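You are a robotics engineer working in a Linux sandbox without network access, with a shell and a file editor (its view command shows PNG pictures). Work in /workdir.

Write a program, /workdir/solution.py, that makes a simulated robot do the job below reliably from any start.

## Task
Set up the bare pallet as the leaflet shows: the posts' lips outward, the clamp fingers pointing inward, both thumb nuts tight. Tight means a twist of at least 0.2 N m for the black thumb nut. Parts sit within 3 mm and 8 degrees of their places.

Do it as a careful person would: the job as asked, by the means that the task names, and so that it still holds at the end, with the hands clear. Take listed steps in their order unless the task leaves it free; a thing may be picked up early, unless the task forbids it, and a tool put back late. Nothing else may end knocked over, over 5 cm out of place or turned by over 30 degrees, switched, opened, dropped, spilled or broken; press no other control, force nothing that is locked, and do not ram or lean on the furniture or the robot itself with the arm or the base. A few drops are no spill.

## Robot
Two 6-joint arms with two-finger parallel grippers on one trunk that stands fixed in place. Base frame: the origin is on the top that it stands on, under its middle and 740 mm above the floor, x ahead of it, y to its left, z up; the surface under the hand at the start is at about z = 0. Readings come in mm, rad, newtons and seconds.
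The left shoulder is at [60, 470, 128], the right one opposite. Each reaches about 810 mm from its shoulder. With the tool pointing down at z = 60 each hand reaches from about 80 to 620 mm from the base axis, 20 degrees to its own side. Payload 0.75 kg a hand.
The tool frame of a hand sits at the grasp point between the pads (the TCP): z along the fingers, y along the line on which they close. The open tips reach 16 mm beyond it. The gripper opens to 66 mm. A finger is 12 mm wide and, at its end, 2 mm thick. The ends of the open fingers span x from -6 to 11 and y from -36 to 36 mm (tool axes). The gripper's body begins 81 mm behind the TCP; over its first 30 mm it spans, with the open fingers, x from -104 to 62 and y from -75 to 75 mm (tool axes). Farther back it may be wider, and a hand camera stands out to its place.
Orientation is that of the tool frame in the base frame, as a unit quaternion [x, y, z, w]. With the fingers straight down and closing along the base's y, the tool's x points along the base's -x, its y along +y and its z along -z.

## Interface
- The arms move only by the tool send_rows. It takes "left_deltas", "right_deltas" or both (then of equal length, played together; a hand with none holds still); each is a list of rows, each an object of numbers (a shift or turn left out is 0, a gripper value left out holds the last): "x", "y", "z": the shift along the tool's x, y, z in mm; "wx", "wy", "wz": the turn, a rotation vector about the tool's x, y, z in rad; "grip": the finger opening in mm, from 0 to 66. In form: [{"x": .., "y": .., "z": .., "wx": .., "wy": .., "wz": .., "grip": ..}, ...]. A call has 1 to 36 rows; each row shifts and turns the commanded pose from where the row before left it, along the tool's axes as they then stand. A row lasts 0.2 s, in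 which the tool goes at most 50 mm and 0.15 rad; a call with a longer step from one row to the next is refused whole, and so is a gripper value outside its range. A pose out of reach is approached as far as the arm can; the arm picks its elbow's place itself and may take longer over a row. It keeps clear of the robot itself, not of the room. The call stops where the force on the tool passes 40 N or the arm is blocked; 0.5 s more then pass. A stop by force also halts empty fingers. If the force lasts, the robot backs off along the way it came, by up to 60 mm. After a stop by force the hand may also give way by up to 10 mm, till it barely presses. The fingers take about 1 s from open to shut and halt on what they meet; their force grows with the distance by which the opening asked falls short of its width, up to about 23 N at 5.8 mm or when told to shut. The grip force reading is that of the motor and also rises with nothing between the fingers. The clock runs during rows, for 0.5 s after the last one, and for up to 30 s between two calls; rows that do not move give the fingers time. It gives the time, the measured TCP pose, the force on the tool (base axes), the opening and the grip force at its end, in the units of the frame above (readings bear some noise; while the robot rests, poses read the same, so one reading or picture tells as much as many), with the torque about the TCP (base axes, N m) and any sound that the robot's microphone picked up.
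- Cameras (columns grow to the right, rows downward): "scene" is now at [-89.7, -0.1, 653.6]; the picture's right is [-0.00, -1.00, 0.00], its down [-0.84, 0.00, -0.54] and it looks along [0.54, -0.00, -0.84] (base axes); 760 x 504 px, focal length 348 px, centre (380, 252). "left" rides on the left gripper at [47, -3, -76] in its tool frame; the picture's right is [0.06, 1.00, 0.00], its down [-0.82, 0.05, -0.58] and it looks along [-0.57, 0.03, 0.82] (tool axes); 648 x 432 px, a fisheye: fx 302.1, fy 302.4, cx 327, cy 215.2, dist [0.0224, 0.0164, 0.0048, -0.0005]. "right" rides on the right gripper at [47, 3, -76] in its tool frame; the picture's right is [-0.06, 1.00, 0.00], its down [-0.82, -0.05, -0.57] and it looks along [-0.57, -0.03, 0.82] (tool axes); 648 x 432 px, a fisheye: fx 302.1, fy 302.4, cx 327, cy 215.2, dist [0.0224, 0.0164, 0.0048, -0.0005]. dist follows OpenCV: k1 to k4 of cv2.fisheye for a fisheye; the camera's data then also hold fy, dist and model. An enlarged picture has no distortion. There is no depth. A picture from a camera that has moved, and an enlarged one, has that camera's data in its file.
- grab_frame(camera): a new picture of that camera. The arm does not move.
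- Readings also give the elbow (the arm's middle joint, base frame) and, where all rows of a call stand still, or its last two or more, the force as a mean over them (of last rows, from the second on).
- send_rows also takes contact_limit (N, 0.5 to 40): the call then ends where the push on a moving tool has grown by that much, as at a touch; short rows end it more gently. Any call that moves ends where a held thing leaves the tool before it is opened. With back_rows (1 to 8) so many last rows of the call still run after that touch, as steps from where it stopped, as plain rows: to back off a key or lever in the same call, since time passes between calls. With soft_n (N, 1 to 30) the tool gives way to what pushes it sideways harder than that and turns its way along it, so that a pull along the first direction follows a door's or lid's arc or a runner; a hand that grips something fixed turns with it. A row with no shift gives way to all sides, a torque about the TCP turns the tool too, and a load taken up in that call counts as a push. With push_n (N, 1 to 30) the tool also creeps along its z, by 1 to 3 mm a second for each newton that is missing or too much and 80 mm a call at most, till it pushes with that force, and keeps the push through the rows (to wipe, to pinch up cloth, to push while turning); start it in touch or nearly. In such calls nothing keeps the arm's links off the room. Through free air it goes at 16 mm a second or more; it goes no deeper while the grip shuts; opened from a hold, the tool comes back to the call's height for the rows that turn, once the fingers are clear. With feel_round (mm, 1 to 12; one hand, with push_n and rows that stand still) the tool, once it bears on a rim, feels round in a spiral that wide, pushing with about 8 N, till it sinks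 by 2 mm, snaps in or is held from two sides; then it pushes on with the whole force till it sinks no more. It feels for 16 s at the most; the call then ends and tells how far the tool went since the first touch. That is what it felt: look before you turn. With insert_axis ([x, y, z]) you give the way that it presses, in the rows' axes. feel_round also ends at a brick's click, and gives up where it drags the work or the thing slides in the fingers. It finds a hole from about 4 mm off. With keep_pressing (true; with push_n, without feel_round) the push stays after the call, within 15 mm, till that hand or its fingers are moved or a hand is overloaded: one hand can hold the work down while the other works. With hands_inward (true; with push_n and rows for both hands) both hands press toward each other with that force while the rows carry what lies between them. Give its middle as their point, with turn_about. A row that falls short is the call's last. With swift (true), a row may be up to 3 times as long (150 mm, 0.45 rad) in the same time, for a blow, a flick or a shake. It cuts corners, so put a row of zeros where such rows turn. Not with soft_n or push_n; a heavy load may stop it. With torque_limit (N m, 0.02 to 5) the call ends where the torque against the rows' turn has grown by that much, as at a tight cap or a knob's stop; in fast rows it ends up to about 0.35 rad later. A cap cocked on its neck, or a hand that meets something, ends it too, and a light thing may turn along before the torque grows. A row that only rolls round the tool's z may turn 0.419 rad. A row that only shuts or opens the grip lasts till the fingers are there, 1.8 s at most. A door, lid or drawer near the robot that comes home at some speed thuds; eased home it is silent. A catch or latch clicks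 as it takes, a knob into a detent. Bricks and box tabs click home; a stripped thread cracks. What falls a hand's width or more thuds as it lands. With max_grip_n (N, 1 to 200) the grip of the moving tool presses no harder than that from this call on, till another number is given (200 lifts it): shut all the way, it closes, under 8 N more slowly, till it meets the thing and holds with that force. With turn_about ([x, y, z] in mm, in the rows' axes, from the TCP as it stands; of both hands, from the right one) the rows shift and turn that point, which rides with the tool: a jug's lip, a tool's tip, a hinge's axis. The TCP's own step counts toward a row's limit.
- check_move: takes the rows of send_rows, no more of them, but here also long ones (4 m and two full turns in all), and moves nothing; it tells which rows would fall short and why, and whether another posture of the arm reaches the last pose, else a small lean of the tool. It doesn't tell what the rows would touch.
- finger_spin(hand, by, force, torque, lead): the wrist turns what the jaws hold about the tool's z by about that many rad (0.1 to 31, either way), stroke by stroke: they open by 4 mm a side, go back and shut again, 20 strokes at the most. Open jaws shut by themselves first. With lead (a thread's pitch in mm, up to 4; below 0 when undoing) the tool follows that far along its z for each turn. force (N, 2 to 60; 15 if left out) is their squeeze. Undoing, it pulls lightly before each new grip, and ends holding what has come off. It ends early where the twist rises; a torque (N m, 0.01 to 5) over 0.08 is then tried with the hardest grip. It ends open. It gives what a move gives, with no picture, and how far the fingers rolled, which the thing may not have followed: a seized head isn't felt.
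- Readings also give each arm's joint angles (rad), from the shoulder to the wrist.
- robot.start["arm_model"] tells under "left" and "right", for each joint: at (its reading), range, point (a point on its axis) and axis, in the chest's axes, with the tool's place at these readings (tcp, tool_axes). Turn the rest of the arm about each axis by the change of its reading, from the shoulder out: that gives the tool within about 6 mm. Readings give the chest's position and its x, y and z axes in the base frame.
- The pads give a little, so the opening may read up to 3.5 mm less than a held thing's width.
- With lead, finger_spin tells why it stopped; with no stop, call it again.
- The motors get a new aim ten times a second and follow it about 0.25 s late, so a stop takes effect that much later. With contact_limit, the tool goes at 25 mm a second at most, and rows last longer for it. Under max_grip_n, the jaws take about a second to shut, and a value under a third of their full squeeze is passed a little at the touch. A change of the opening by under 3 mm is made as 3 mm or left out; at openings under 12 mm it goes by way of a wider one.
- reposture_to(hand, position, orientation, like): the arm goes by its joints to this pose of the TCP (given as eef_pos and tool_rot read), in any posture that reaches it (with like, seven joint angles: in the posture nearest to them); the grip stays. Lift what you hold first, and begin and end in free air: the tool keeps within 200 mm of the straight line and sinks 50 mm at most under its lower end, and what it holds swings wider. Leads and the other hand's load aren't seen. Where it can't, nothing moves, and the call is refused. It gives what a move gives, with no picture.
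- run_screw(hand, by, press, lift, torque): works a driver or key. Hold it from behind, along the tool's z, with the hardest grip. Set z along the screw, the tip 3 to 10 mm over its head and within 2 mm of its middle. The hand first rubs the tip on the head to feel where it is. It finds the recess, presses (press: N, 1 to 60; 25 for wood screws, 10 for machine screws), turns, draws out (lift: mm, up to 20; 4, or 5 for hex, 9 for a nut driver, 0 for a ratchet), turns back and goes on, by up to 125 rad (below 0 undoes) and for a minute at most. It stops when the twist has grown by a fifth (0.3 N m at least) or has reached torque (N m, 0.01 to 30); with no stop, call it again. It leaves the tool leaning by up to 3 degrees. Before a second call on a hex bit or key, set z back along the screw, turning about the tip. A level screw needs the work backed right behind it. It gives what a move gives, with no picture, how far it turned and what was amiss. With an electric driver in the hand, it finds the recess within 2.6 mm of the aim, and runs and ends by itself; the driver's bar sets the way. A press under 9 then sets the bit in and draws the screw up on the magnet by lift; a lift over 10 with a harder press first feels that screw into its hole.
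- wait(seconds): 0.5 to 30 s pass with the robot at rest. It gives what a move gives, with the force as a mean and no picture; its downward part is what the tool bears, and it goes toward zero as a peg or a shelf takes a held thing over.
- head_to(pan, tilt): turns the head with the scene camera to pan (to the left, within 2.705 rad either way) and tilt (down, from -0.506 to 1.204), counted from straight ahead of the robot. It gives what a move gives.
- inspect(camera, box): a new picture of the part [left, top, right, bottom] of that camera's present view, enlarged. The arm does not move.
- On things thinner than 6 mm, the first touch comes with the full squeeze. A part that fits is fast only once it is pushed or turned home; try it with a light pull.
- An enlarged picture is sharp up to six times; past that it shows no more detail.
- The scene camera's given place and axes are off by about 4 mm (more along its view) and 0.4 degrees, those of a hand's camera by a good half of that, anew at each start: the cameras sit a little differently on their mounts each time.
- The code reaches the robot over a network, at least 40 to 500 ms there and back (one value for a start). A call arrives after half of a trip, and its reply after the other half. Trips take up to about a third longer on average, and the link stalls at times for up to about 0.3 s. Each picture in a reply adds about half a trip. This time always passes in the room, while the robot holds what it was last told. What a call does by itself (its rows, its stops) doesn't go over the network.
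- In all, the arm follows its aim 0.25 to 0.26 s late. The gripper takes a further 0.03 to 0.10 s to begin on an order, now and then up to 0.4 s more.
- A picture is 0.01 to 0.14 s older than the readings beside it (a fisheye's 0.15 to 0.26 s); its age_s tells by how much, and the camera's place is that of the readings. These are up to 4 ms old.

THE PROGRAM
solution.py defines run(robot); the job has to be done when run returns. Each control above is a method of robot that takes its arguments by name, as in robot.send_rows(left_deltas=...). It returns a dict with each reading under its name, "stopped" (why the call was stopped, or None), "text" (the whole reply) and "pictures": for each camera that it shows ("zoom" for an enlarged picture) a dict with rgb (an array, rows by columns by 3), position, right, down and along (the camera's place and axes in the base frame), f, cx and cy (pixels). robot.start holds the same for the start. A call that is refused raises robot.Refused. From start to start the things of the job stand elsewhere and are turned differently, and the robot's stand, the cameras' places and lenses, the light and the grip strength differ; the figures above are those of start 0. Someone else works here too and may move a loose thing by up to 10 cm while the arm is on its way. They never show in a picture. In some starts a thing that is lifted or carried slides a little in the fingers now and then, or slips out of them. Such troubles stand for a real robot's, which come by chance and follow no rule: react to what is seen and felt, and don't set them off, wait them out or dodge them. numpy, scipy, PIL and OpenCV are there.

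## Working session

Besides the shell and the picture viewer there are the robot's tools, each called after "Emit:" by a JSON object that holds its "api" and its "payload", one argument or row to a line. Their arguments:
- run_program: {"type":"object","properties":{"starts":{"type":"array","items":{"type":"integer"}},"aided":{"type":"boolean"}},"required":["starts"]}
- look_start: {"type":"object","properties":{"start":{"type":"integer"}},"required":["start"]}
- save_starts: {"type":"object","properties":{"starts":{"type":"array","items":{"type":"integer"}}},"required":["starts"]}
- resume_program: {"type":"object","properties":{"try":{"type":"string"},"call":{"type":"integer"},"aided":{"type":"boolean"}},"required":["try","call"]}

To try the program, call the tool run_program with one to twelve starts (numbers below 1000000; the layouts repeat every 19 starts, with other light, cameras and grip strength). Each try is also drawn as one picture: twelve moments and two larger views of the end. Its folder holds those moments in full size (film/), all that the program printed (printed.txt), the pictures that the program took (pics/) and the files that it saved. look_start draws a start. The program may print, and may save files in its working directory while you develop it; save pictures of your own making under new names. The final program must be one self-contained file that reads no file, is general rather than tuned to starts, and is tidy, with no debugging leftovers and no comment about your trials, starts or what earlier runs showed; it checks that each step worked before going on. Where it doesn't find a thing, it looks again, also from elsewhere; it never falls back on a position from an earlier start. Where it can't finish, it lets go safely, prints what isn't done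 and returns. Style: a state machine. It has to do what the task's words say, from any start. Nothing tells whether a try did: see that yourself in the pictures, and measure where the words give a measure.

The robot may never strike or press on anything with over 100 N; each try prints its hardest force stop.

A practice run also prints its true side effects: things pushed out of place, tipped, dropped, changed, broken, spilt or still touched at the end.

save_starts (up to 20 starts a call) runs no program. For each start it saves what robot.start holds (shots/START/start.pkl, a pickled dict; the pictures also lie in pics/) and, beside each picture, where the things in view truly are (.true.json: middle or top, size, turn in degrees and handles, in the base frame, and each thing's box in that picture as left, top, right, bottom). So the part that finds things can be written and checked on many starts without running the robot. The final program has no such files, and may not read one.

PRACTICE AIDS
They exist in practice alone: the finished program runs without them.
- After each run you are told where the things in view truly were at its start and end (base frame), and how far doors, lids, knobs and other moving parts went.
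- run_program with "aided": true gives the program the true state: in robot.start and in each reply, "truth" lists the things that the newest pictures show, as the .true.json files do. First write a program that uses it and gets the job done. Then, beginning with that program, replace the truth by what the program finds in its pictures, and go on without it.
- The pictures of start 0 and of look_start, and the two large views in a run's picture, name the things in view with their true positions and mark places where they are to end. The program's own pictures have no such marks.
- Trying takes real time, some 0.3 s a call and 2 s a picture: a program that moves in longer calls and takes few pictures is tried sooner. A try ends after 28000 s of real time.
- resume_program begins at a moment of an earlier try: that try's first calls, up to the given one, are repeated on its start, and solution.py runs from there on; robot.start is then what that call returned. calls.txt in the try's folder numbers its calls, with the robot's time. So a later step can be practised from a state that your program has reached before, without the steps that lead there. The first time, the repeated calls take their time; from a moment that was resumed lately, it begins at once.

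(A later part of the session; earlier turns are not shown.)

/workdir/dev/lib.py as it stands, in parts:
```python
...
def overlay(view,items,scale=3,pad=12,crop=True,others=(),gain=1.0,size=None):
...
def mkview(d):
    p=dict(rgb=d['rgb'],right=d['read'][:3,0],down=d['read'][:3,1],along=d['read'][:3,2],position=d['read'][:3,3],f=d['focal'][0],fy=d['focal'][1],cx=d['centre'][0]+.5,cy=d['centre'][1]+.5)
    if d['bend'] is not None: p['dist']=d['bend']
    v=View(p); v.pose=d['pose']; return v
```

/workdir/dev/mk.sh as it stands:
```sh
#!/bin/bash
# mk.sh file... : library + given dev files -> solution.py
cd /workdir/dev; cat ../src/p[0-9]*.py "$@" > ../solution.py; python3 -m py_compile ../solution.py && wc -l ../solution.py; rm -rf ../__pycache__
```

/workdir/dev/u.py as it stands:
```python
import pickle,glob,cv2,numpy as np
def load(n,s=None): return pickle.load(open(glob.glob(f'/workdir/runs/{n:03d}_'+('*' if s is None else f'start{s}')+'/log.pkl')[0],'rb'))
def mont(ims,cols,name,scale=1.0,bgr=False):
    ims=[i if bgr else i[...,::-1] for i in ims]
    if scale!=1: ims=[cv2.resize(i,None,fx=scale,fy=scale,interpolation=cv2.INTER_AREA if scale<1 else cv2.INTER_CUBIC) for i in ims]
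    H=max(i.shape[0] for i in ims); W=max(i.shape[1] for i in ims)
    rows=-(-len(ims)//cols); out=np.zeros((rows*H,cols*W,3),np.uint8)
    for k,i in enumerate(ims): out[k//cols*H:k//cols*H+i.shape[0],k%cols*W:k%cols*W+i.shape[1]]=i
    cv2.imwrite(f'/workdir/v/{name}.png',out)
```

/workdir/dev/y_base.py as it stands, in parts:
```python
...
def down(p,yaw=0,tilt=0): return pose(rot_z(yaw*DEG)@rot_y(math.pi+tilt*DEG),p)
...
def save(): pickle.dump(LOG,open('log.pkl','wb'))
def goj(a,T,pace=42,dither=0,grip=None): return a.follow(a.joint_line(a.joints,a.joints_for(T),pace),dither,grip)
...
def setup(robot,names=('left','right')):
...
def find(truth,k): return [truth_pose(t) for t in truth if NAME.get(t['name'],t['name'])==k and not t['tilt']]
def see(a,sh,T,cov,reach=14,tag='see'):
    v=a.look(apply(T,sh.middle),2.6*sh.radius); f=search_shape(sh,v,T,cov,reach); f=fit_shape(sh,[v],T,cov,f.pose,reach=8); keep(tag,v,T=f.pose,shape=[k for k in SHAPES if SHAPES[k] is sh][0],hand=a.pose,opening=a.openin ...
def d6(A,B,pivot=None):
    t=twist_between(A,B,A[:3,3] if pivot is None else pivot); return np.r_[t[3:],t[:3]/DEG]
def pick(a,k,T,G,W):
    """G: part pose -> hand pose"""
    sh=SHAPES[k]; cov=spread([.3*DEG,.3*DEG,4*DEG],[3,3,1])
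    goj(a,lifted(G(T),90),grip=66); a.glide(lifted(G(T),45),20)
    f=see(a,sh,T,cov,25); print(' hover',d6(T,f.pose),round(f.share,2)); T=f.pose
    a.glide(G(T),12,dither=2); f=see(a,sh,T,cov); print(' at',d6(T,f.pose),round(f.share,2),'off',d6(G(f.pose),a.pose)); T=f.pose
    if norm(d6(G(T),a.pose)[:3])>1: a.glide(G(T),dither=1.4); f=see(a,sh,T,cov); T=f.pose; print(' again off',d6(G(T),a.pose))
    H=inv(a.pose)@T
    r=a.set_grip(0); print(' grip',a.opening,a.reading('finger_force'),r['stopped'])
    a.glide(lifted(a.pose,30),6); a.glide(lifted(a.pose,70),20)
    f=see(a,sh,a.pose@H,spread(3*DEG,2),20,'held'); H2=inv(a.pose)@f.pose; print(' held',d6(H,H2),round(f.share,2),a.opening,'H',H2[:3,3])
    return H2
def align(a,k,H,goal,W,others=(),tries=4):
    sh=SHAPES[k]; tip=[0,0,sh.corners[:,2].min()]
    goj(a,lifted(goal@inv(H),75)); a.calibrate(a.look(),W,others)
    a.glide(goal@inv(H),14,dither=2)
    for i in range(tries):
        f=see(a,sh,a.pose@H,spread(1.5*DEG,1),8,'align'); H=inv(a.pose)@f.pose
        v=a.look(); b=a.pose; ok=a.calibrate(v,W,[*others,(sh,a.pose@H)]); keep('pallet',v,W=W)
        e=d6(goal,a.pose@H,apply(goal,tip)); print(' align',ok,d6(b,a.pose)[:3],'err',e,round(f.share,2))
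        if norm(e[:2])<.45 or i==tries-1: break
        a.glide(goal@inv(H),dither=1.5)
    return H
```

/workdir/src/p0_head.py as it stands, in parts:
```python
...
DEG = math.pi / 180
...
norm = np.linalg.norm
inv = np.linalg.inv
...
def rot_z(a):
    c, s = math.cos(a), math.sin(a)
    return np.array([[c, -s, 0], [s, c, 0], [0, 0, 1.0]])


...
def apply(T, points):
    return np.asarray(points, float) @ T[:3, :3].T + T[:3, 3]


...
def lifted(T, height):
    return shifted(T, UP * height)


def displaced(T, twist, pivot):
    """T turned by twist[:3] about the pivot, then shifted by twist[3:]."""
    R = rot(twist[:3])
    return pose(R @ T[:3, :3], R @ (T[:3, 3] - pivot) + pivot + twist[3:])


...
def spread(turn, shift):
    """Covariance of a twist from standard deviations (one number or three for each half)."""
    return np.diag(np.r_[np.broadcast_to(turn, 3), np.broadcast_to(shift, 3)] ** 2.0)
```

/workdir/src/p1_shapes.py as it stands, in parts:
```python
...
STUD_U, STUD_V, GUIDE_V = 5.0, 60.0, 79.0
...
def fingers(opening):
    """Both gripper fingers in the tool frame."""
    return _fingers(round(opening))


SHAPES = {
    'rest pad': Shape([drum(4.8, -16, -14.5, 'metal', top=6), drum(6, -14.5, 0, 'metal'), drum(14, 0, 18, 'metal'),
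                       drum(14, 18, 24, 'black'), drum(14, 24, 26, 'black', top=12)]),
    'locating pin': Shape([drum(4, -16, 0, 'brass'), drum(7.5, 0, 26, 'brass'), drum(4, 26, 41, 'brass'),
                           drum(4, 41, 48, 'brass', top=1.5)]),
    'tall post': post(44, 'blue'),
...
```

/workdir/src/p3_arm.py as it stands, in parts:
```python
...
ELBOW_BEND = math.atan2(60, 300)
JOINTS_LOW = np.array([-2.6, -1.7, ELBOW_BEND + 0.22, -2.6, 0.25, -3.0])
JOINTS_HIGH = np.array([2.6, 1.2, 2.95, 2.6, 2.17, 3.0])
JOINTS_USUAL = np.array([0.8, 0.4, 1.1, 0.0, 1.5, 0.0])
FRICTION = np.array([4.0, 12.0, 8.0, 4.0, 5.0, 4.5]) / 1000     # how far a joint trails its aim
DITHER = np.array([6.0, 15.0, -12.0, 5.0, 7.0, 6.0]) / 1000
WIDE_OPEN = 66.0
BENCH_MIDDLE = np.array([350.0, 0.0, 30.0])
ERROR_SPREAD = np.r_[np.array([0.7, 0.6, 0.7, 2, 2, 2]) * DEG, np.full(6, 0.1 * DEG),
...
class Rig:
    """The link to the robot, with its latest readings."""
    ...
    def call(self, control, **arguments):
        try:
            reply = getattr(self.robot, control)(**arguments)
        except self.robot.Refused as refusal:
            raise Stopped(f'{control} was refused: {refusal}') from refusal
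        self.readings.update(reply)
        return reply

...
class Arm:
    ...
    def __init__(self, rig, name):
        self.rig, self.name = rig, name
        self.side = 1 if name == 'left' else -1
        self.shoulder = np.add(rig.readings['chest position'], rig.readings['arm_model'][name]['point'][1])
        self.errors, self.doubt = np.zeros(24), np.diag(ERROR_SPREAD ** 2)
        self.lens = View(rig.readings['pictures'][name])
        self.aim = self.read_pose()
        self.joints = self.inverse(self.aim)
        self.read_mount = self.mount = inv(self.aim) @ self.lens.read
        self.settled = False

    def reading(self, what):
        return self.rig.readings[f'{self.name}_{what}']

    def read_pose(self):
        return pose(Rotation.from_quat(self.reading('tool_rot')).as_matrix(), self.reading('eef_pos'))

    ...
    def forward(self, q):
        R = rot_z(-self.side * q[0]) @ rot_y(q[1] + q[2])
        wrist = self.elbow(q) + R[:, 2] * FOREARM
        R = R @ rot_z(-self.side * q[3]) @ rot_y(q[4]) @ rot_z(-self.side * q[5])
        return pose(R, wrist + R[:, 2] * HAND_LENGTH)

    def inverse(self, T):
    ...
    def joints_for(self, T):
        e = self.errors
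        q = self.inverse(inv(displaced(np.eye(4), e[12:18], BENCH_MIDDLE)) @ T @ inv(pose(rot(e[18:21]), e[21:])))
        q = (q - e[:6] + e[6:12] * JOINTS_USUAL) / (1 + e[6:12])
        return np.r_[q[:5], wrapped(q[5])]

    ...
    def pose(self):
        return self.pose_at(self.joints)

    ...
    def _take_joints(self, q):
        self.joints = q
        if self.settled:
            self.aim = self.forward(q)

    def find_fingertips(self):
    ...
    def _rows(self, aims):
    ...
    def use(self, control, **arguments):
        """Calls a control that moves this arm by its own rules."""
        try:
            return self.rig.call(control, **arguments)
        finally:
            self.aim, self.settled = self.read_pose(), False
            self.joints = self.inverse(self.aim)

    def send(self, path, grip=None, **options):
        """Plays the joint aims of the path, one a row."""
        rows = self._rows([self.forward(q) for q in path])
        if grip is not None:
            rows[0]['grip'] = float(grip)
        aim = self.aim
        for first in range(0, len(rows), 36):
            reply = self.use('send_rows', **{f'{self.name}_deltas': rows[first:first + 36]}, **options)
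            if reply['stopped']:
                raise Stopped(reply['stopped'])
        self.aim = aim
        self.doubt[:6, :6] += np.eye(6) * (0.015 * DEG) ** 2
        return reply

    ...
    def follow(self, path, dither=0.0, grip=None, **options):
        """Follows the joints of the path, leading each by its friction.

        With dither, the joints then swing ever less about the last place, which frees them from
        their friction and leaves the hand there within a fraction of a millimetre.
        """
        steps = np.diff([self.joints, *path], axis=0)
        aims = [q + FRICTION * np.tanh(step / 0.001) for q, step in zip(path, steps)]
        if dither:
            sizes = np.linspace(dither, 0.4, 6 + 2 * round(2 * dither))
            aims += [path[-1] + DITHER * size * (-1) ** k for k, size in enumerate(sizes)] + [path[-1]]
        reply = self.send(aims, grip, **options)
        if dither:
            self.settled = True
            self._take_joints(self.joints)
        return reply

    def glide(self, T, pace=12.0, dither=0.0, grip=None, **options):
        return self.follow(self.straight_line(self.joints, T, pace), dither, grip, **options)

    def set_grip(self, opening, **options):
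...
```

Emit:
{"api": "run_program", "payload": {
  "starts": [13,0,6],
  "aided": true
}}

```text
start 13: the program ran to its end; ended at 328 s after 94 calls; force stops 0; side effects: none; picture: runs/011_start13/film.png
truly, at the start (base frame, mm): tall corner post middle [477.0, 405.0, 37.0], turned 39.0 degrees; tall corner post middle [561.0, 357.0, 37.0], turned 163.0 degrees; short corner post middle [52.0, 177.0, 28.0], turned -1.0 degrees; short corner post middle [608.0, 256.0, 28.0], turned 40.0 degrees; rest pad middle [264.0, 136.0, 21.0], turned 178.0 degrees; locating pin middle [331.0, 336.0, 38.0], turned -90.0 degrees; rest pad middle [204.0, 368.0, 21.0], turned -133.0 degrees; locating pin middle [331.0, 274.0, 38.0], turned -90.0 degrees; spacer sleeve middle [163.0, 141.0, 18.0], turned -18.0 degrees; clamp finger middle [419.0, -432.0, 6.0], turned 80.0 degrees; spacer sleeve middle [231.0, -198.0, 18.0], turned 82.0 degrees; clamp finger middle [423.0, -264.0, 6.0], turned -34.0 degrees; black thumb nut middle [522.0, -152.0, 8.0], turned -172.0 degrees; black thumb nut middle [154.0, -332.0, 8.0], turned -153.0 degrees; bare pallet middle [390.0, 10.0, 47.0], turned -90.0 degrees; pin block middle [300.0, 305.0, 11.0], turned -90.0 degrees
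truly, at the end (base frame, mm): tall corner post middle [477.0, 405.0, 37.0], turned 39.0 degrees; tall corner post middle [561.0, 357.0, 37.0], turned 163.0 degrees; short corner post middle [52.0, 177.0, 28.0], turned -1.0 degrees; short corner post middle [608.0, 256.0, 28.0], turned 40.0 degrees; rest pad middle [264.0, 136.0, 21.0], turned 178.0 degrees; locating pin middle [331.0, 336.0, 38.0], turned -90.0 degrees; rest pad middle [204.0, 368.0, 21.0], turned -133.0 degrees; locating pin middle [331.0, 274.0, 38.0], turned -90.0 degrees; spacer sleeve middle [163.0, 141.0, 18.0], turned -18.0 degrees; clamp finger middle [419.0, -432.0, 6.0], turned 80.0 degrees; spacer sleeve middle [231.0, -198.0, 18.0], turned 82.0 degrees; clamp finger middle [423.0, -264.0, 6.0], turned -34.0 degrees; black thumb nut middle [522.0, -152.0, 8.0], turned -172.0 degrees; black thumb nut middle [154.0, -332.0, 8.0], turned -153.0 degrees; pin block middle [300.0, 305.0, 11.0], turned -90.0 degrees; post block middle [455.0, 305.0, 11.0], turned -90.0 degrees

start 0: the program ran to its end; ended at 339 s after 94 calls; force stops 0; side effects: none; picture: runs/011_start0/film.png
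truly, at the start (base frame, mm): tall corner post middle [376.0, 460.0, 37.0], turned 118.0 degrees; tall corner post middle [568.0, 225.0, 37.0], turned 7.0 degrees; short corner post middle [192.0, 40.0, 28.0], turned 78.0 degrees; short corner post middle [206.0, -27.0, 28.0], turned 26.0 degrees; rest pad middle [175.0, 152.0, 14.0], turned -9.0 degrees; locating pin middle [240.0, 270.0, 38.0], turned -100.0 degrees; rest pad middle [522.0, 206.0, 21.0], turned 103.0 degrees; locating pin middle [230.0, 209.0, 38.0], turned -100.0 degrees; spacer sleeve middle [521.0, -118.0, 18.0], turned 180.0 degrees; clamp finger middle [188.0, -147.0, 6.0], turned 19.0 degrees; spacer sleeve middle [153.0, -280.0, 18.0], turned -5.0 degrees; clamp finger middle [409.0, -250.0, 6.0], turned -148.0 degrees; black thumb nut middle [238.0, -310.0, 8.0], turned 60.0 degrees; black thumb nut middle [345.0, -285.0, 8.0], turned 21.0 degrees; bare pallet middle [390.0, 10.0, 47.0], turned -90.0 degrees; pin block middle [204.0, 245.0, 11.0], turned -100.0 degrees
truly, at the end (base frame, mm): tall corner post middle [376.0, 460.0, 37.0], turned 118.0 degrees; tall corner post middle [568.0, 225.0, 37.0], turned 7.0 degrees; short corner post middle [192.0, 40.0, 28.0], turned 78.0 degrees; short corner post middle [206.0, -27.0, 28.0], turned 26.0 degrees; rest pad middle [175.0, 152.0, 14.0], turned -9.0 degrees; locating pin middle [240.0, 270.0, 38.0], turned -100.0 degrees; rest pad middle [522.0, 206.0, 21.0], turned 103.0 degrees; locating pin middle [230.0, 209.0, 38.0], turned -100.0 degrees; spacer sleeve middle [521.0, -118.0, 18.0], turned 180.0 degrees; clamp finger middle [188.0, -147.0, 6.0], turned 19.0 degrees; spacer sleeve middle [153.0, -280.0, 18.0], turned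 -5.0 degrees; clamp finger middle [409.0, -250.0, 6.0], turned -148.0 degrees; black thumb nut middle [238.0, -310.0, 8.0], turned 60.0 degrees; black thumb nut middle [345.0, -285.0, 8.0], turned 21.0 degrees; post block middle [455.0, 305.0, 11.0], turned -90.0 degrees; pin block middle [204.0, 245.0, 11.0], turned -100.0 degrees

start 6: the program ran to its end; ended at 354 s after 94 calls; force stops 0; side effects: none; picture: runs/011_start6/film.png
truly, at the start (base frame, mm): tall corner post middle [510.0, 267.0, 37.0], turned -122.0 degrees; tall corner post middle [495.0, 121.0, 37.0], turned -61.0 degrees; short corner post middle [508.0, 342.0, 13.0], turned 115.0 degrees; short corner post middle [194.0, 32.0, 28.0], turned 62.0 degrees; rest pad middle [121.0, 85.0, 21.0], turned -111.0 degrees; locating pin middle [289.0, 302.0, 38.0], turned -90.0 degrees; rest pad middle [95.0, 205.0, 21.0], turned -69.0 degrees; locating pin middle [290.0, 240.0, 38.0], turned -90.0 degrees; spacer sleeve middle [229.0, -369.0, 18.0], turned 72.0 degrees; clamp finger middle [135.0, -25.0, 6.0], turned 163.0 degrees; spacer sleeve middle [66.0, -58.0, 18.0], turned 56.0 degrees; clamp finger middle [439.0, -271.0, 6.0], turned 78.0 degrees; black thumb nut middle [122.0, -201.0, 8.0], turned -167.0 degrees; black thumb nut middle [217.0, -433.0, 8.0], turned -47.0 degrees; bare pallet middle [340.0, -40.0, 47.0], turned -90.0 degrees; post block middle [395.0, 282.0, 11.0], turned -86.0 degrees
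truly, at the end (base frame, mm): tall corner post middle [510.0, 267.0, 37.0], turned -122.0 degrees; tall corner post middle [495.0, 121.0, 37.0], turned -61.0 degrees; short corner post middle [508.0, 342.0, 13.0], turned 115.0 degrees; short corner post middle [194.0, 32.0, 28.0], turned 62.0 degrees; rest pad middle [121.0, 85.0, 21.0], turned -111.0 degrees; locating pin middle [289.0, 302.0, 38.0], turned -90.0 degrees; rest pad middle [95.0, 205.0, 21.0], turned -69.0 degrees; locating pin middle [290.0, 240.0, 38.0], turned -90.0 degrees; spacer sleeve middle [229.0, -369.0, 18.0], turned 72.0 degrees; clamp finger middle [135.0, -25.0, 6.0], turned 163.0 degrees; spacer sleeve middle [66.0, -58.0, 18.0], turned 56.0 degrees; clamp finger middle [439.0, -271.0, 6.0], turned 78.0 degrees; black thumb nut middle [122.0, -201.0, 8.0], turned -167.0 degrees; black thumb nut middle [217.0, -433.0, 8.0], turned -47.0 degrees; post block middle [395.0, 282.0, 11.0], turned -86.0 degrees; pin block middle [259.0, 271.0, 11.0], turned -90.0 degrees
```

```bash
cd /workdir/dev; python3 -c "
from lib import *
np.set_printoptions(precision=1,linewidth=200)
for s in(13,0,6):
  for l in load(11,s):
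    if l['tag']=='creep': Q=np.array(l['Q'])*1e3; P=np.array(l['P']); print(s,l['arm'][0],'creep q2,q3,q5',(Q[1:]-Q[0])[:,[1,2,4]].ravel(),'fit',(P[1:]-P[0]).ravel(),end=' ')
    if l['tag']=='hyst': H=np.array(l['H'])*1e3; print('half',(H[::2].mean(0)-H[1::2].mean(0))/2,'mid',H.mean(0)); mid=H.mean(0)
    if l['tag']=='dither': E=np.array(l['E'])*1e3; print('    ',l['name'],'sd',E.std(0,ddof=1),'mean',(E.mean(0)-mid)[[0,1,2,4]],end='\n' if l['name']=='c' else '')
"
```

```text
13 l creep q2,q3,q5 [-1.2  3.7 -3.7 -1.3  4.5 -4.3 -1.1  4.6 -4.3] fit [ 0.1 -0.1 -2.5  0.1 -0.1 -2.5] half [ 0.  12.3 -4.7  2.   1.7  3.3] mid [ 1.1 12.7 -8.3 -2.   9.7  0.1]
     a sd [1.6 2.9 1.6 0.5 3.1 0.5] mean [-2.   2.3  2.2 -3.5]     b sd [1.2 2.5 4.2 0.5 2.2 1.2] mean [-1.   1.  -2.3  0. ]     c sd [1.  1.9 2.5 0.6 3.  0.5] mean [-1.5 -3.3  1.7 -2.5]
13 l creep q2,q3,q5 [ 0.2  3.3 -5.7  1.   3.2 -6.2  0.9  3.4 -6.1] fit [ 0.2 -0.1 -1.7  0.3 -0.1 -2. ] half [ 2.5  9.5 -7.8  1.8  3.8  4. ] mid [ 0.2 -0.6 -2.1  2.3  3.6 -1.2]
     a sd [1.3 2.1 2.4 1.7 3.3 2.1] mean [ 1.8  0.7  1.3 -1. ]     b sd [1.2 3.3 2.1 1.9 1.  2.1] mean [ 1.   3.2  0.8 -0.8]     c sd [2.2 1.  2.2 0.6 2.4 5.2] mean [ 0.8  6.  -1.  -2.8]
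13 r creep q2,q3,q5 [-13.8  23.6 -14.1 -14.1  23.2 -13.9 -14.2  23.2 -14. ] fit [ 0.   0.2 -2.8 -0.   0.2 -2.5] half [ -0.5  21.7 -15.8   2.8   6.8   1.5] mid [-21.8 -15.4  36.3   1.7  -7.7   0.4]
     a sd [0.  4.2 5.8 1.  5.8 0. ] mean [ 1.5  0.7 -1.2  1.7]     b sd [ 1.   6.1 10.9  1.   6.6  0. ] mean [ 1.  -3.8 -5.   5.5]     c sd [1.  5.7 5.3 0.5 4.8 1.9] mean [  1.  -10.2  10.   -1. ]
13 r creep q2,q3,q5 [-4.   4.9 -6.  -2.2  5.  -6.8 -1.8  5.1 -6.6] fit [-0.1 -0.   0.1 -0.1  0.5 -0.7] half [ 0.8  7.5 -8.   3.7  3.5  0. ] mid [-24.5 -28.6  11.2   7.3  17.3  -5.7]
     a sd [1.3 1.2 1.3 1.6 1.  1.3] mean [-1.5 -0.5  0.8 -0.5]     b sd [3.  2.9 1.3 1.2 1.9 4.2] mean [ 1.   0.2  0.8 -1.5]     c sd [1.  1.  2.1 0.  0.5 1. ] mean [ 1.2  4.  -0.7 -3.7]
0 l creep q2,q3,q5 [-6.7  8.8 -7.5 -6.6  8.9 -7.6 -6.4  9.  -7.6] fit [ 0.3 -0.1 -0.4  0.3 -0.  -0.4] half [-1.5 14.5 -6.7  4.   3.7  2.5] mid [ 0.8  8.8 -1.6  2.   3.2  0.5]
     a sd [1.  3.  3.  1.  3.  2.2] mean [-2.   3.8 -4.   1.5]     b sd [2.1 1.6 2.4 1.4 4.7 1.2] mean [-1.8  0.5 -7.   0.8]     c sd [1.2 1.5 4.3 1.6 3.3 1. ] mean [-0.5 -0.2 -2.   0. ]
0 l creep q2,q3,q5 [ 0.1  5.7 -5.7  0.7  5.9 -6.2  0.9  6.  -6.4] fit [ 0.2 -0.2 -0.8  0.3 -0.2 -0.8] half [ 1.8 10.  -8.5  1.   3.3  4. ] mid [-0.3 -0.8 -1.1  5.   0.1 -3.9]
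     a sd [0.  2.4 1.5 0.5 1.9 1.6] mean [ 0.8 -0.5 -0.8  2.7]     b sd [2.4 2.9 2.6 1.5 1.9 2.4] mean [ 2.2  2.5 -3.   3.7]     c sd [1.5 2.6 1.9 1.  2.4 1.9] mean [ 3.5  4.  -2.5  2.5]
0 r creep q2,q3,q5 [-3.2  9.1 -6.6 -3.7  9.9 -7.1 -3.7  9.5 -6.9] fit [ 0.   0.1 -0.7 -0.   0.  -0.8] half [-1.  16.3 -9.3  2.   6.5  0.8] mid [ 2.1 16.  -8.   3.   5.9  2.1]
     a sd [1.2 3.  9.9 0.  7.8 1. ] mean [-2.   5.5 -9.8  4.5]     b sd [ 1.2  2.4 14.1  0.5  7.6  0.5] mean [-2.  -0.2 -9.8  5.5]     c sd [ 1.2  4.3 17.9  0.  11.3  0.5] mean [-2.  -0.5 -3.8  3. ]
0 r creep q2,q3,q5 [-0.2  4.9 -5.9 -0.3  5.3 -6.2 -0.3  5.7 -6.3] fit [ 0.  -0.  -0.9  0.1  0.1 -1.1] half [ 0.5  8.  -7.5  3.5  4.2  0.8] mid [ 1.5 -9.3  7.9 10.5 -2.9 -0.2]
     a sd [2.2 1.3 0.5 0.6 1.6 3.3] mean [-3.3  1.8 -1.8  0.3]     b sd [3.4 2.1 1.3 1.4 4.1 6.5] mean [-3.3  4.8 -2.8 -1.7]     c sd [2.2 0.5 3.3 2.9 1.5 3. ] mean [ 0.2  2.8  0.  -1. ]
6 l creep q2,q3,q5 [-0.3  0.3  0.1 -0.1  0.3  0.2  0.2  0.6 -0. ] fit [ 0.  -0.  -0.2  0.1  0.  -0.1] half [ 0.  14.3 -8.   3.7  2.5  1. ] mid [ 3.6  9.7  5.5 -7.8 -3.6  3.8]
     a sd [1.9 2.4 3.6 1.  1.5 3.1] mean [ -2.    5.  -10.    7.7]     b sd [1.  2.3 1.3 2.  2.1 2.5] mean [ -5.    3.3 -11.3  10.2]     c sd [1.3 2.5 1.4 1.9 1.  1.9] mean [-6.3 -0.5 -6.   7. ]
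6 l creep q2,q3,q5 [-1.2  0.8 -0.9 -0.9  0.9 -1.  -0.9  1.3 -1.2] fit [-0.1  0.1  0.1  0.1  0.  -0.3] half [ 1.3  7.5 -6.8  3.2  4.   1.7] mid [-2.3  0.4 -1.3 -3.7  3.1  2.3]
     a sd [2.4 2.2 1.4 2.4 1.  4.7] mean [-0.8 -1.3  0.7 -0. ]     b sd [1.4 2.1 2.4 0.  2.2 3.5] mean [-2.8  2.7 -0.5 -2.3]     c sd [1.9 2.8 1.4 2.5 0.  3.8] mean [ 1.8  3.   0.7 -3.5]
6 r creep q2,q3,q5 [-3.   6.9 -5.5 -2.8  7.2 -5.8 -2.5  7.2 -5.6] fit [-0.  -0.1 -0.1  0.  -0.1 -0.1] half [-1.  13.  -4.5  3.8  3.   1.3] mid [ 1.1  4.   6.  -2.3 -3.1  0.6]
     a sd [1.  5.  7.5 1.9 4.7 1.2] mean [ 0.5  6.  -3.8  3.2]     b sd [1.  4.7 8.9 1.3 4.8 2.3] mean [-0.5  4.  -7.3  7. ]     c sd [1.  5.3 3.1 0.5 2.  3. ] mean [-3.5 -0.2 -5.   6. ]
6 r creep q2,q3,q5 [-1.2  5.5 -4.4 -1.1  5.8 -4.5 -1.1  6.2 -4.7] fit [ 0.2 -0.   0.   0.1 -0.  -0.3] half [ 1.5  6.  -5.3  3.5  4.3  3.5] mid [-5.5 -5.1  7.7  4.5 -6.6 -5.4]
     a sd [1.7 2.1 0.5 0.  0.6 3.1] mean [ 0.  -1.2 -2.   5.7]     b sd [3.9 2.2 1.  2.1 1.4 4. ] mean [ 2.   0.3 -3.8  6.2]     c sd [1.2 1.  2.1 1.3 3.9 1.5] mean [ 2.5  5.  -4.   1.5]
```

```bash
cd /workdir/dev; cat > e7.py <<'EOF'
def run(robot):
    rig=Rig(robot); a=rig.arms[0]; s=1
    a.glide(lifted(a.pose,20),30); T=down((330,300,170),-30); goj(a,T); c=a.joints_for(T)
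    def q(): return np.delete(a.reading('joint angles'),2)
    def settle(n=14,amp=2): a.send([c+DITHER*z*(-1)**k for k,z in enumerate(np.linspace(amp,.4,n))]+[c]*3); return (q()-c)*1e3
    print('repeat'); [print(settle()) for i in range(5)]
    for name,row in(('wz',dict(wz=.0004)),('wz',dict(wz=-.0004)),('z',dict(z=.04)),('z',dict(z=-.04))):
        for i in range(3): r=rig.call('send_rows',left_deltas=[row]*36)
        print(name,settle())
    print(r['text'])
    rng=np.random.default_rng(1); print('offsets')
    for i in range(6):
        o=rng.choice([-1,1],6)*np.array([.015,.035,.03,.015,.02,.015]); a.send([c+o]*3+[c,c]); print(settle())
    print('loops')
    for i in range(3):
        U=down((250,150,170),-120,20); goj(a,U); goj(a,T); print(settle())
EOF
./mk.sh y_base.py e7.py
```

```text
856 ../solution.py
```

Emit:
{"api": "run_program", "payload": {
  "starts": [13]
}}

```text
start 13: the program ran to its end; ended at 200 s after 44 calls; force stops 0; side effects: none; picture: runs/012_start13/film.png
truly, at the start (base frame, mm): tall corner post middle [477.0, 405.0, 37.0], turned 39.0 degrees; tall corner post middle [561.0, 357.0, 37.0], turned 163.0 degrees; short corner post middle [52.0, 177.0, 28.0], turned -1.0 degrees; short corner post middle [608.0, 256.0, 28.0], turned 40.0 degrees; rest pad middle [264.0, 136.0, 21.0], turned 178.0 degrees; locating pin middle [331.0, 336.0, 38.0], turned -90.0 degrees; rest pad middle [204.0, 368.0, 21.0], turned -133.0 degrees; locating pin middle [331.0, 274.0, 38.0], turned -90.0 degrees; spacer sleeve middle [163.0, 141.0, 18.0], turned -18.0 degrees; clamp finger middle [419.0, -432.0, 6.0], turned 80.0 degrees; spacer sleeve middle [231.0, -198.0, 18.0], turned 82.0 degrees; clamp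 finger middle [423.0, -264.0, 6.0], turned -34.0 degrees; black thumb nut middle [522.0, -152.0, 8.0], turned -172.0 degrees; black thumb nut middle [154.0, -332.0, 8.0], turned -153.0 degrees; bare pallet middle [390.0, 10.0, 47.0], turned -90.0 degrees; pin block middle [300.0, 305.0, 11.0], turned -90.0 degrees
truly, at the end (base frame, mm): tall corner post middle [477.0, 405.0, 37.0], turned 39.0 degrees; tall corner post middle [561.0, 357.0, 37.0], turned 163.0 degrees; short corner post middle [52.0, 177.0, 28.0], turned -1.0 degrees; short corner post middle [608.0, 256.0, 28.0], turned 40.0 degrees; rest pad middle [264.0, 136.0, 21.0], turned 178.0 degrees; locating pin middle [331.0, 336.0, 38.0], turned -90.0 degrees; rest pad middle [204.0, 368.0, 21.0], turned -133.0 degrees; locating pin middle [331.0, 274.0, 38.0], turned -90.0 degrees; spacer sleeve middle [163.0, 141.0, 18.0], turned -18.0 degrees; clamp finger middle [419.0, -432.0, 6.0], turned 80.0 degrees; spacer sleeve middle [231.0, -198.0, 18.0], turned 82.0 degrees; clamp finger middle [423.0, -264.0, 6.0], turned -34.0 degrees; black thumb nut middle [522.0, -152.0, 8.0], turned -172.0 degrees; black thumb nut middle [154.0, -332.0, 8.0], turned -153.0 degrees; pin block middle [300.0, 305.0, 11.0], turned -90.0 degrees; post block middle [455.0, 305.0, 11.0], turned -90.0 degrees
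repeat
[-6.92  2.88 -1.44  7.    2.97 -8.32]
[-4.92  4.88 -1.44  5.    2.97 -5.32]
[-2.92  6.88 -2.44  5.   -0.03 -3.32]
[-2.92  2.88  2.56  7.   -0.03 -7.32]
[-1.92  4.88 -1.44  5.   -0.03 -5.32]
wz [ -1.92   4.88  -1.44   5.    -0.03 -40.32]
wz [-1.92  4.88 -1.44  5.   -2.03 -3.32]
z [-2.92  0.88  2.56  7.   -2.03 -3.32]
z [ 0.08  7.88 -4.44  5.    1.97 -3.32]
time_s: 127.8
left_eef_pos: [329.8, 300.2, 169.2]
left_tool_rot: [0.258, 0.966, -0.003, -0.001]
left_contact_force: [-0.6, 0.5, -0.9]
left_mean force: [0.08, -0.25, -0.21]
left_wrist_torque: [0.05, -0.02, 0.0]
left_opening: 65.9
left_finger_force: 0.1
left_joint angles: [0.559, -0.112, 0.0, 1.897, 0.007, 1.356, 0.035]
left_elbow: [82.1, 456.1, 432.9]
right_eef_pos: [276.7, -81.2, 256.8]
right_tool_rot: [-0.002, 1.0, -0.007, -0.005]
right_contact_force: [0.2, 0.2, 0.2]
right_mean force: [0.0, 0.06, -0.11]
right_wrist_torque: [0.02, -0.03, 0.03]
right_opening: 65.9
right_finger_force: 0.0
right_joint angles: [1.061, 0.339, 0.0, 1.012, 0.002, 1.808, 1.058]
right_elbow: [136.2, -334.2, 391.1]
left joints allow a turn about the tool's z of: [2.967, -2.967]
chest position: [-0.0, -0.0, 128.2]
chest axes: [[1.0, 0.0, 0.0], [0.0, 1.0, 0.0], [0.0, 0.0, 1.0]]
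head pan, tilt: [-0.168, 1.175]
offsets
[ 0.08  6.88 -2.44  3.    1.97 -0.32]
[ 0.08  9.88 -8.44  7.    1.97 -5.32]
[-1.92  9.88 -4.44  5.    1.97 -1.32]
[-1.92  9.88 -4.44  5.   -0.03 -3.32]
[ 0.08  9.88 -4.44  5.   -2.03 -3.32]
[ 0.08  9.88 -2.44  5.   -0.03 -3.32]
loops
[ 0.08 11.88 -4.44  5.   -4.03 -1.32]
[-1.92 13.88 -4.44  5.   -4.03 -3.32]
[-1.92 13.88 -6.44  5.   -4.03 -5.32]
```

```bash
cd /workdir; head -12 runs/012*/printed.txt
```

```text
repeat
[-6.92  2.88 -1.44  7.    2.97 -8.32]
[-4.92  4.88 -1.44  5.    2.97 -5.32]
[-2.92  6.88 -2.44  5.   -0.03 -3.32]
[-2.92  2.88  2.56  7.   -0.03 -7.32]
[-1.92  4.88 -1.44  5.   -0.03 -5.32]
wz [ -1.92   4.88  -1.44   5.    -0.03 -40.32]
wz [-1.92  4.88 -1.44  5.   -2.03 -3.32]
z [-2.92  0.88  2.56  7.   -2.03 -3.32]
z [ 0.08  7.88 -4.44  5.    1.97 -3.32]
time_s: 127.8
left_eef_pos: [329.8, 300.2, 169.2]
```

```bash
cd /workdir/src; python3 - <<'EOF'
p='p3_arm.py'; s=open(p).read()
s=s.replace("DITHER = np.array([6.0, 15.0, -12.0, 5.0, 7.0, 6.0]) / 1000\n","DITHER = np.array([6.0, 15.0, -12.0, 5.0, 7.0, 6.0]) / 1000\nSAG = np.array([0.0, 7.0, 0.0, 0.0, 0.0, 0.0]) / 1000           # how far it rests off its aim\n")
s=s.replace("        self.aim = self.read_pose()\n        self.joints = self.inverse(self.aim)\n        self.read_mount = self.mount = inv(self.aim) @ self.lens.read","        self.joints = self.inverse(self.read_pose())\n        self.aim = self.forward(self.joints - SAG)\n        self.read_mount = self.mount = inv(self.read_pose()) @ self.lens.read")
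s=s.replace("            self.aim = self.forward(q)\n","            self.aim = self.forward(q - SAG)\n")
s=s.replace("self._rows([self.forward(q) for q in path])","self._rows([self.forward(q - SAG) for q in path])")
s=s.replace("for k, size in enumerate(sizes)] + [path[-1]]\n        reply = self.send(aims, grip, **options)","for k, size in enumerate(sizes)] + [path[-1]]\n        reply = self.send(aims + aims[-1:] * (2 if dither else 3), grip, **options)")
s=s.replace("JOINTS_LOW = np.array([-2.6, -1.7, ELBOW_BEND + 0.22, -2.6, 0.25, -3.0])","JOINTS_LOW = np.array([-2.6, -1.7, ELBOW_BEND + 0.22, -2.6, 0.25, -2.95])").replace("2.17, 3.0])","2.17, 2.95])")
open(p,'w').write(s)
EOF
cd ../dev; python3 - <<'EOF'
s=open('y_base.py').read()
s=s.replace("a.glide(lifted(G(T),45),20)\n    f=see(a,sh,T,cov,25)","a.glide(lifted(G(T),45),20,dither=2)\n    f=see(a,sh,T,cov,40)").replace("[:3])>1: a.glide(G(T),dither=1.4)","[:3])>1.8: a.glide(G(T),dither=2)")
s=s.replace("goj(a,lifted(goal@inv(H),75)); a.calibrate","goj(a,lifted(goal@inv(H),45)); a.glide(lifted(goal@inv(H),20),dither=2); a.calibrate").replace("if norm(e[:2])<.45 or","if norm(e[:2])<1.2 or").replace("a.glide(goal@inv(H),dither=1.5)","a.glide(goal@inv(H),dither=2)").replace("a.glide(lifted(a.pose,70),20)","a.glide(lifted(a.pose,95),20)")
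open('y_base.py','w').write(s)
EOF
cat > e8.py <<'EOF'
def short(r):
    return ' | '.join(l for l in r['text'].split('\n') if not l.startswith(('left','chest','head','right_e','right_t','right_j','right j')))
def run(robot):
  try:
    rig,W,truth=setup(robot,('right',)); a=rig.arms[1]; others=[]
    for k,z,seat in(('spacer sleeve',30,0),('clamp finger',18.5,36),('thumb nut',19.5,48)):
        T=sorted(find(truth,k),key=lambda T:abs(norm(T[:2,3]-a.shoulder[:2])-400))[0]; print(k,T[:3,3])
        goal=W@pose(rot_z(90*DEG),(STUD_U,-60,seat))
        if 'finger' in k:
            n=min((0,2),key=lambda n:max(abs(a.joints_for(X@pose(rot_z(n*math.pi/2))@down((0,0,z)))[5]) for X in(T,goal)))
            G=lambda T:down(apply(T,[4,0,z]),math.degrees(math.atan2(T[1,0],T[0,0]))+90*n)@pose(None,(-4,0,0))
        else: G=lambda T:down(T[:3,3]+[0,0,z],0)@pose(None,(-4*(k!='thumb nut'),0,0))
        H=pick(a,k,T,G,W)
        if 'finger' not in k: hand=goal@inv(H); goal=displaced(goal,np.r_[0,0,-math.atan2(-hand[1,0],-hand[0,0]),0,0,0],goal[:3,3])
        H=align(a,k,H,lifted(goal,66-seat),W,others)
        t0=rig.readings['time_s']
        r=a.use('send_rows',right_deltas=[{}]*10,push_n=8,feel_round=3); print(short(r))
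        print(' after',d6(goal,a.pose@H)); f=see(a,SHAPES[k],a.pose@H,spread(3*DEG,2),20,'in'); print(' seen',d6(goal,f.pose),round(f.share,2),'slip',d6(H,inv(a.pose)@f.pose))
        if 'nut' in k:
            for i in range(5):
                r=a.use('finger_spin',hand='right',by=31 if i else 8,lead=1.25,torque=.35); print(short(r))
                print(' after',d6(goal,a.pose@H)); f=see(a,SHAPES[k],pose(goal[:3,:3],np.r_[goal[:2,3],(a.pose@H)[2,3]]),spread(2*DEG,[1,1,3]),20,'in'); print(' seen',d6(goal,f.pose),round(f.share,2))
        b=a.pose; a.set_grip(50); b=lifted(a.pose,60); a.glide(b,15,dither=2); print(' up',d6(b,a.pose))
        f=see(a,SHAPES[k],goal,spread(3*DEG,2),20,'check'); print(' check',d6(goal,f.pose),round(f.share,2)); others.append((SHAPES[k],goal))
        a.glide(lifted(a.pose,30),20)
  finally: save()
EOF
./mk.sh y_base.py e8.py
```

```text
867 ../solution.py
```

Emit:
{"api": "run_program", "payload": {
  "starts": [6],
  "aided": true
}}

```text
start 6: the program ran to its end; ended at 492 s after 96 calls; force stops 0; side effects: none; picture: runs/013_start6/film.png
truly, at the start (base frame, mm): tall corner post middle [510.0, 267.0, 37.0], turned -122.0 degrees; tall corner post middle [495.0, 121.0, 37.0], turned -61.0 degrees; short corner post middle [508.0, 342.0, 13.0], turned 115.0 degrees; short corner post middle [194.0, 32.0, 28.0], turned 62.0 degrees; rest pad middle [121.0, 85.0, 21.0], turned -111.0 degrees; locating pin middle [289.0, 302.0, 38.0], turned -90.0 degrees; rest pad middle [95.0, 205.0, 21.0], turned -69.0 degrees; locating pin middle [290.0, 240.0, 38.0], turned -90.0 degrees; spacer sleeve middle [229.0, -369.0, 18.0], turned 72.0 degrees; clamp finger middle [135.0, -25.0, 6.0], turned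 163.0 degrees; spacer sleeve middle [66.0, -58.0, 18.0], turned 56.0 degrees; clamp finger middle [439.0, -271.0, 6.0], turned 78.0 degrees; black thumb nut middle [122.0, -201.0, 8.0], turned -167.0 degrees; black thumb nut middle [217.0, -433.0, 8.0], turned -47.0 degrees; bare pallet middle [340.0, -40.0, 47.0], turned -90.0 degrees; post block middle [395.0, 282.0, 11.0], turned -86.0 degrees
truly, at the end (base frame, mm): tall corner post middle [510.0, 267.0, 37.0], turned -122.0 degrees; tall corner post middle [495.0, 121.0, 37.0], turned -61.0 degrees; short corner post middle [508.0, 342.0, 13.0], turned 115.0 degrees; short corner post middle [194.0, 32.0, 28.0], turned 62.0 degrees; rest pad middle [121.0, 85.0, 21.0], turned -111.0 degrees; locating pin middle [289.0, 302.0, 38.0], turned -90.0 degrees; rest pad middle [95.0, 205.0, 21.0], turned -69.0 degrees; locating pin middle [290.0, 240.0, 38.0], turned -90.0 degrees; spacer sleeve middle [229.0, -369.0, 18.0], turned 72.0 degrees; clamp finger middle [135.0, -25.0, 6.0], turned 163.0 degrees; spacer sleeve middle [280.0, -4.0, 50.0], turned 49.0 degrees; clamp finger middle [288.0, -4.0, 74.0], turned 94.0 degrees; black thumb nut middle [280.0, -5.0, 88.0], turned -9.0 degrees; black thumb nut middle [217.0, -433.0, 8.0], turned -47.0 degrees; bare pallet middle [340.0, -40.0, 47.0], turned -90.0 degrees; post block middle [395.0, 282.0, 11.0], turned -86.0 degrees
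ut [ 122.  -201.     0.5]
 hover [ 0.81 -0.29  0.03 -0.04  0.12  0.12] 0.5
 at [ 0.16  0.3  -0.51  0.    0.1  -0.16] 0.58 off [0.61 1.2  0.44 0.01 0.01 0.01]
 grip 25.6 33.0 None
 held [-0.04  1.08 -0.01  0.13  0.43  0.14] 0.56 25.6 H [ 0.56 -0.12 19.93]
 align True [ 0.01 -0.23  0.01] err [-1.02 -0.03 -2.36  0.18 -0.63  0.01] 0.46
time_s: 243.8 | right_contact_force: [1.8, -15.6, 8.9] | right_mean force: [1.54, -1.65, 7.82] | right_wrist_torque: [0.07, -0.09, -0.09] | right_opening: 25.6 | right_finger_force: 32.8 | the right tool went since the first touch: [-0.5, 0.2, -2.4]
 after [-0.24  0.22  5.4   0.26 -2.19 -3.94]
 seen [-0.17 -0.33  7.5  -0.29  0.7  -3.94] 0.58 slip [-0.06 -0.19 -1.94  0.72  2.86  0.1 ]
time_s: 297.6 | right_contact_force: [-0.4, -0.6, -0.4] | right_mean force: [-0.27, -0.27, -0.09] | right_wrist_torque: [-0.03, 0.0, 0.0] | right_opening: 66.0 | right_finger_force: 0.1 | fingers rolled: 7.994 | strokes: 4
 after [-0.65  0.01 -1.1  -1.43  0.25 79.38]
 seen [-0.12  0.33  1.27 -1.4  -0.73  0.07] 0.08
time_s: 372.1 | right_contact_force: [-1.9, -1.9, -0.1] | right_mean force: [-0.57, -1.14, -0.31] | right_wrist_torque: [0.08, -0.05, -0.02] | right_opening: 61.2 | right_finger_force: 0.0 | fingers rolled: 11.345 | strokes: 8
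 after [ -1.14  -0.19   0.52   1.78  -1.58 -92.44]
 seen [ 0.22  0.55  4.06  1.44  0.45 -0.4 ] 0.5
time_s: 441.2 | right_contact_force: [-1.2, -0.9, -0.1] | right_mean force: [-0.77, -1.42, -1.38] | right_wrist_torque: [-0.02, 0.01, 0.0] | right_opening: 66.0 | right_finger_force: 0.1 | fingers rolled: 12.392 | strokes: 5
 after [ -0.55  -0.74   3.06   0.6   -1.96 -81.31]
 seen [-0.05  0.52  1.65  0.83  0.68 -0.22] 0.57
time_s: 478.9 | right_contact_force: [-1.6, -0.6, -0.3] | right_mean force: [-1.91, -0.07, 0.13] | right_wrist_torque: [-0.01, 0.15, -0.08] | right_opening: 39.2 | right_finger_force: 12.9 | fingers rolled: 3.142 | strokes: 2 | stopped: the grip shut on nothing
 after [-7.26  2.38 -3.76 -1.64  0.74 95.87]
 seen [ 0.1   0.32  0.3   1.61 -1.28  0.02] 0.37
time_s: 481.8 | right_contact_force: [-2.9, -0.7, 0.8] | right_mean force: [-2.16, -0.59, 1.28] | right_wrist_torque: [-0.03, 0.12, -0.12] | right_opening: 39.2 | right_finger_force: 17.4 | fingers rolled: 0.0 | strokes: 0 | stopped: the jaws are shut, and hold nothing
 after [-7.34  2.38 -3.7  -1.38  0.87 95.7 ]
 seen [-0.3  -0.3   0.67 -0.61  0.86 -0.05] 0.52
 up [ 6.18 -2.55 -2.15 -0.36 -0.2  -0.26]
 check [-0.11 -0.56  1.78 -1.    0.55  0.16] 0.5
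```

```bash
cd /workdir; head -22 runs/013_start6/printed.txt | cut -c1-330; tail -22 runs/013_start6/calls.txt; ls runs/013_start6/film; cd dev; python3 -c "
from lib import *
ims=[]
for l in load(13):
    if l['tag'] in('held','in','check'):
        v=mkview(l['view']); v.blockers=[(fingers(l['opening']+2),l['hand'])]; ims.append(overlay(v,[(SHAPES[l['shape']],l['T'])],crop=False,size=380,gain=1.4))
mont(ims,5,'a',0.85)"
```

```text
right tips True [-0.14 -0.22  1.02]
 cal True [ 0.15  6.8  -1.48  0.03 -2.78  1.56]
 cal True [-1.46  1.4   0.17 -0.74 -0.24  0.  ]
 cal True [-0.85 -0.19  0.46  0.   -0.03 -0.1 ]
 cal True [ 0.17  0.04  0.23  0.03 -0.03 -0.01]
spacer sleeve [ 66. -58.   0.]
 hover [ 0.92  0.72  0.47 -0.09 -0.1  -2.73] 1.0
 at [-0.07  0.04 -0.25  0.   -0.01 -0.54] 1.0 off [ 1.33 -0.51  0.85  0.07 -0.08 -0.01]
 grip 18.8 32.9 None
 held [ 0.05 -0.5   0.06 -0.14 -0.04  0.29] 0.8 18.8 H [ 5.42 -0.03 30.91]
 align True [-0.18 -0.06 -0.33] err [-0.34 -0.18  2.25  0.03 -0.01 -0.1 ] 0.65
time_s: 97.4 | right_contact_force: [-11.2, -5.9, 10.7] | right_mean force: [-1.5, -1.17, 6.9] | right_wrist_torque: [-0.18, 0.14, -0.04] | right_opening: 18.4 | right_finger_force: 33.1 | the right tool went since the first touch: [2.4, 0.5, -1.4]
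 after [ 1.29  1.74 -1.25  1.09  1.    4.47]
 seen [ 1.11  0.76  0.19 -0.03  0.03  4.89] 0.45 slip [ 0.72 -0.39 -1.09  1.2  -0.83 -0.22]
 up [ 27.66 -16.59 -10.    -0.96  -0.86  -4.29]
 check [ 0.81  0.09 -0.22  0.09 -0.05 -0.01] 0.0
clamp finger [ 431.84 -269.48    0.  ]
 hover [0.69 0.68 0.12 0.03 0.17 0.24] 0.85
 at [-0.09  0.08 -0.01  0.01  0.13 -0.01] 0.91 off [-0.44  0.94 -0.39  0.12  0.05 -0.28]
 grip 20.8 32.8 None
 held [-1.02  0.86  0.33 -0.32 -0.48  0.02] 0.8 20.8 H [ 6.43 -0.05 18.43]
 align True [ 0.14 -0.12 -0.02] err [ 0.34  1.27  2.21  0.09 -0.18 -0.14] 0.8
75 214.6 s send_rows
76 219.3 s send_rows
77 219.6 s grab_frame
78 224.4 s send_rows
79 224.7 s inspect
80 225.2 s grab_frame
81 243.8 s send_rows
82 244.2 s inspect
83 297.6 s finger_spin
84 297.9 s inspect
85 372.1 s finger_spin
86 372.4 s inspect
87 441.2 s finger_spin
88 441.6 s inspect
89 478.9 s finger_spin
90 479.3 s inspect
91 481.8 s finger_spin
92 482.2 s inspect
93 483.8 s send_rows
94 489.1 s send_rows
95 489.4 s inspect
96 491.4 s send_rows
00_0s.png
01_17s.png
02_32s.png
03_43s.png
04_61s.png
05_97s.png
06_120s.png
07_147s.png
08_189s.png
09_215s.png
10_372s.png
11_492s.png
```

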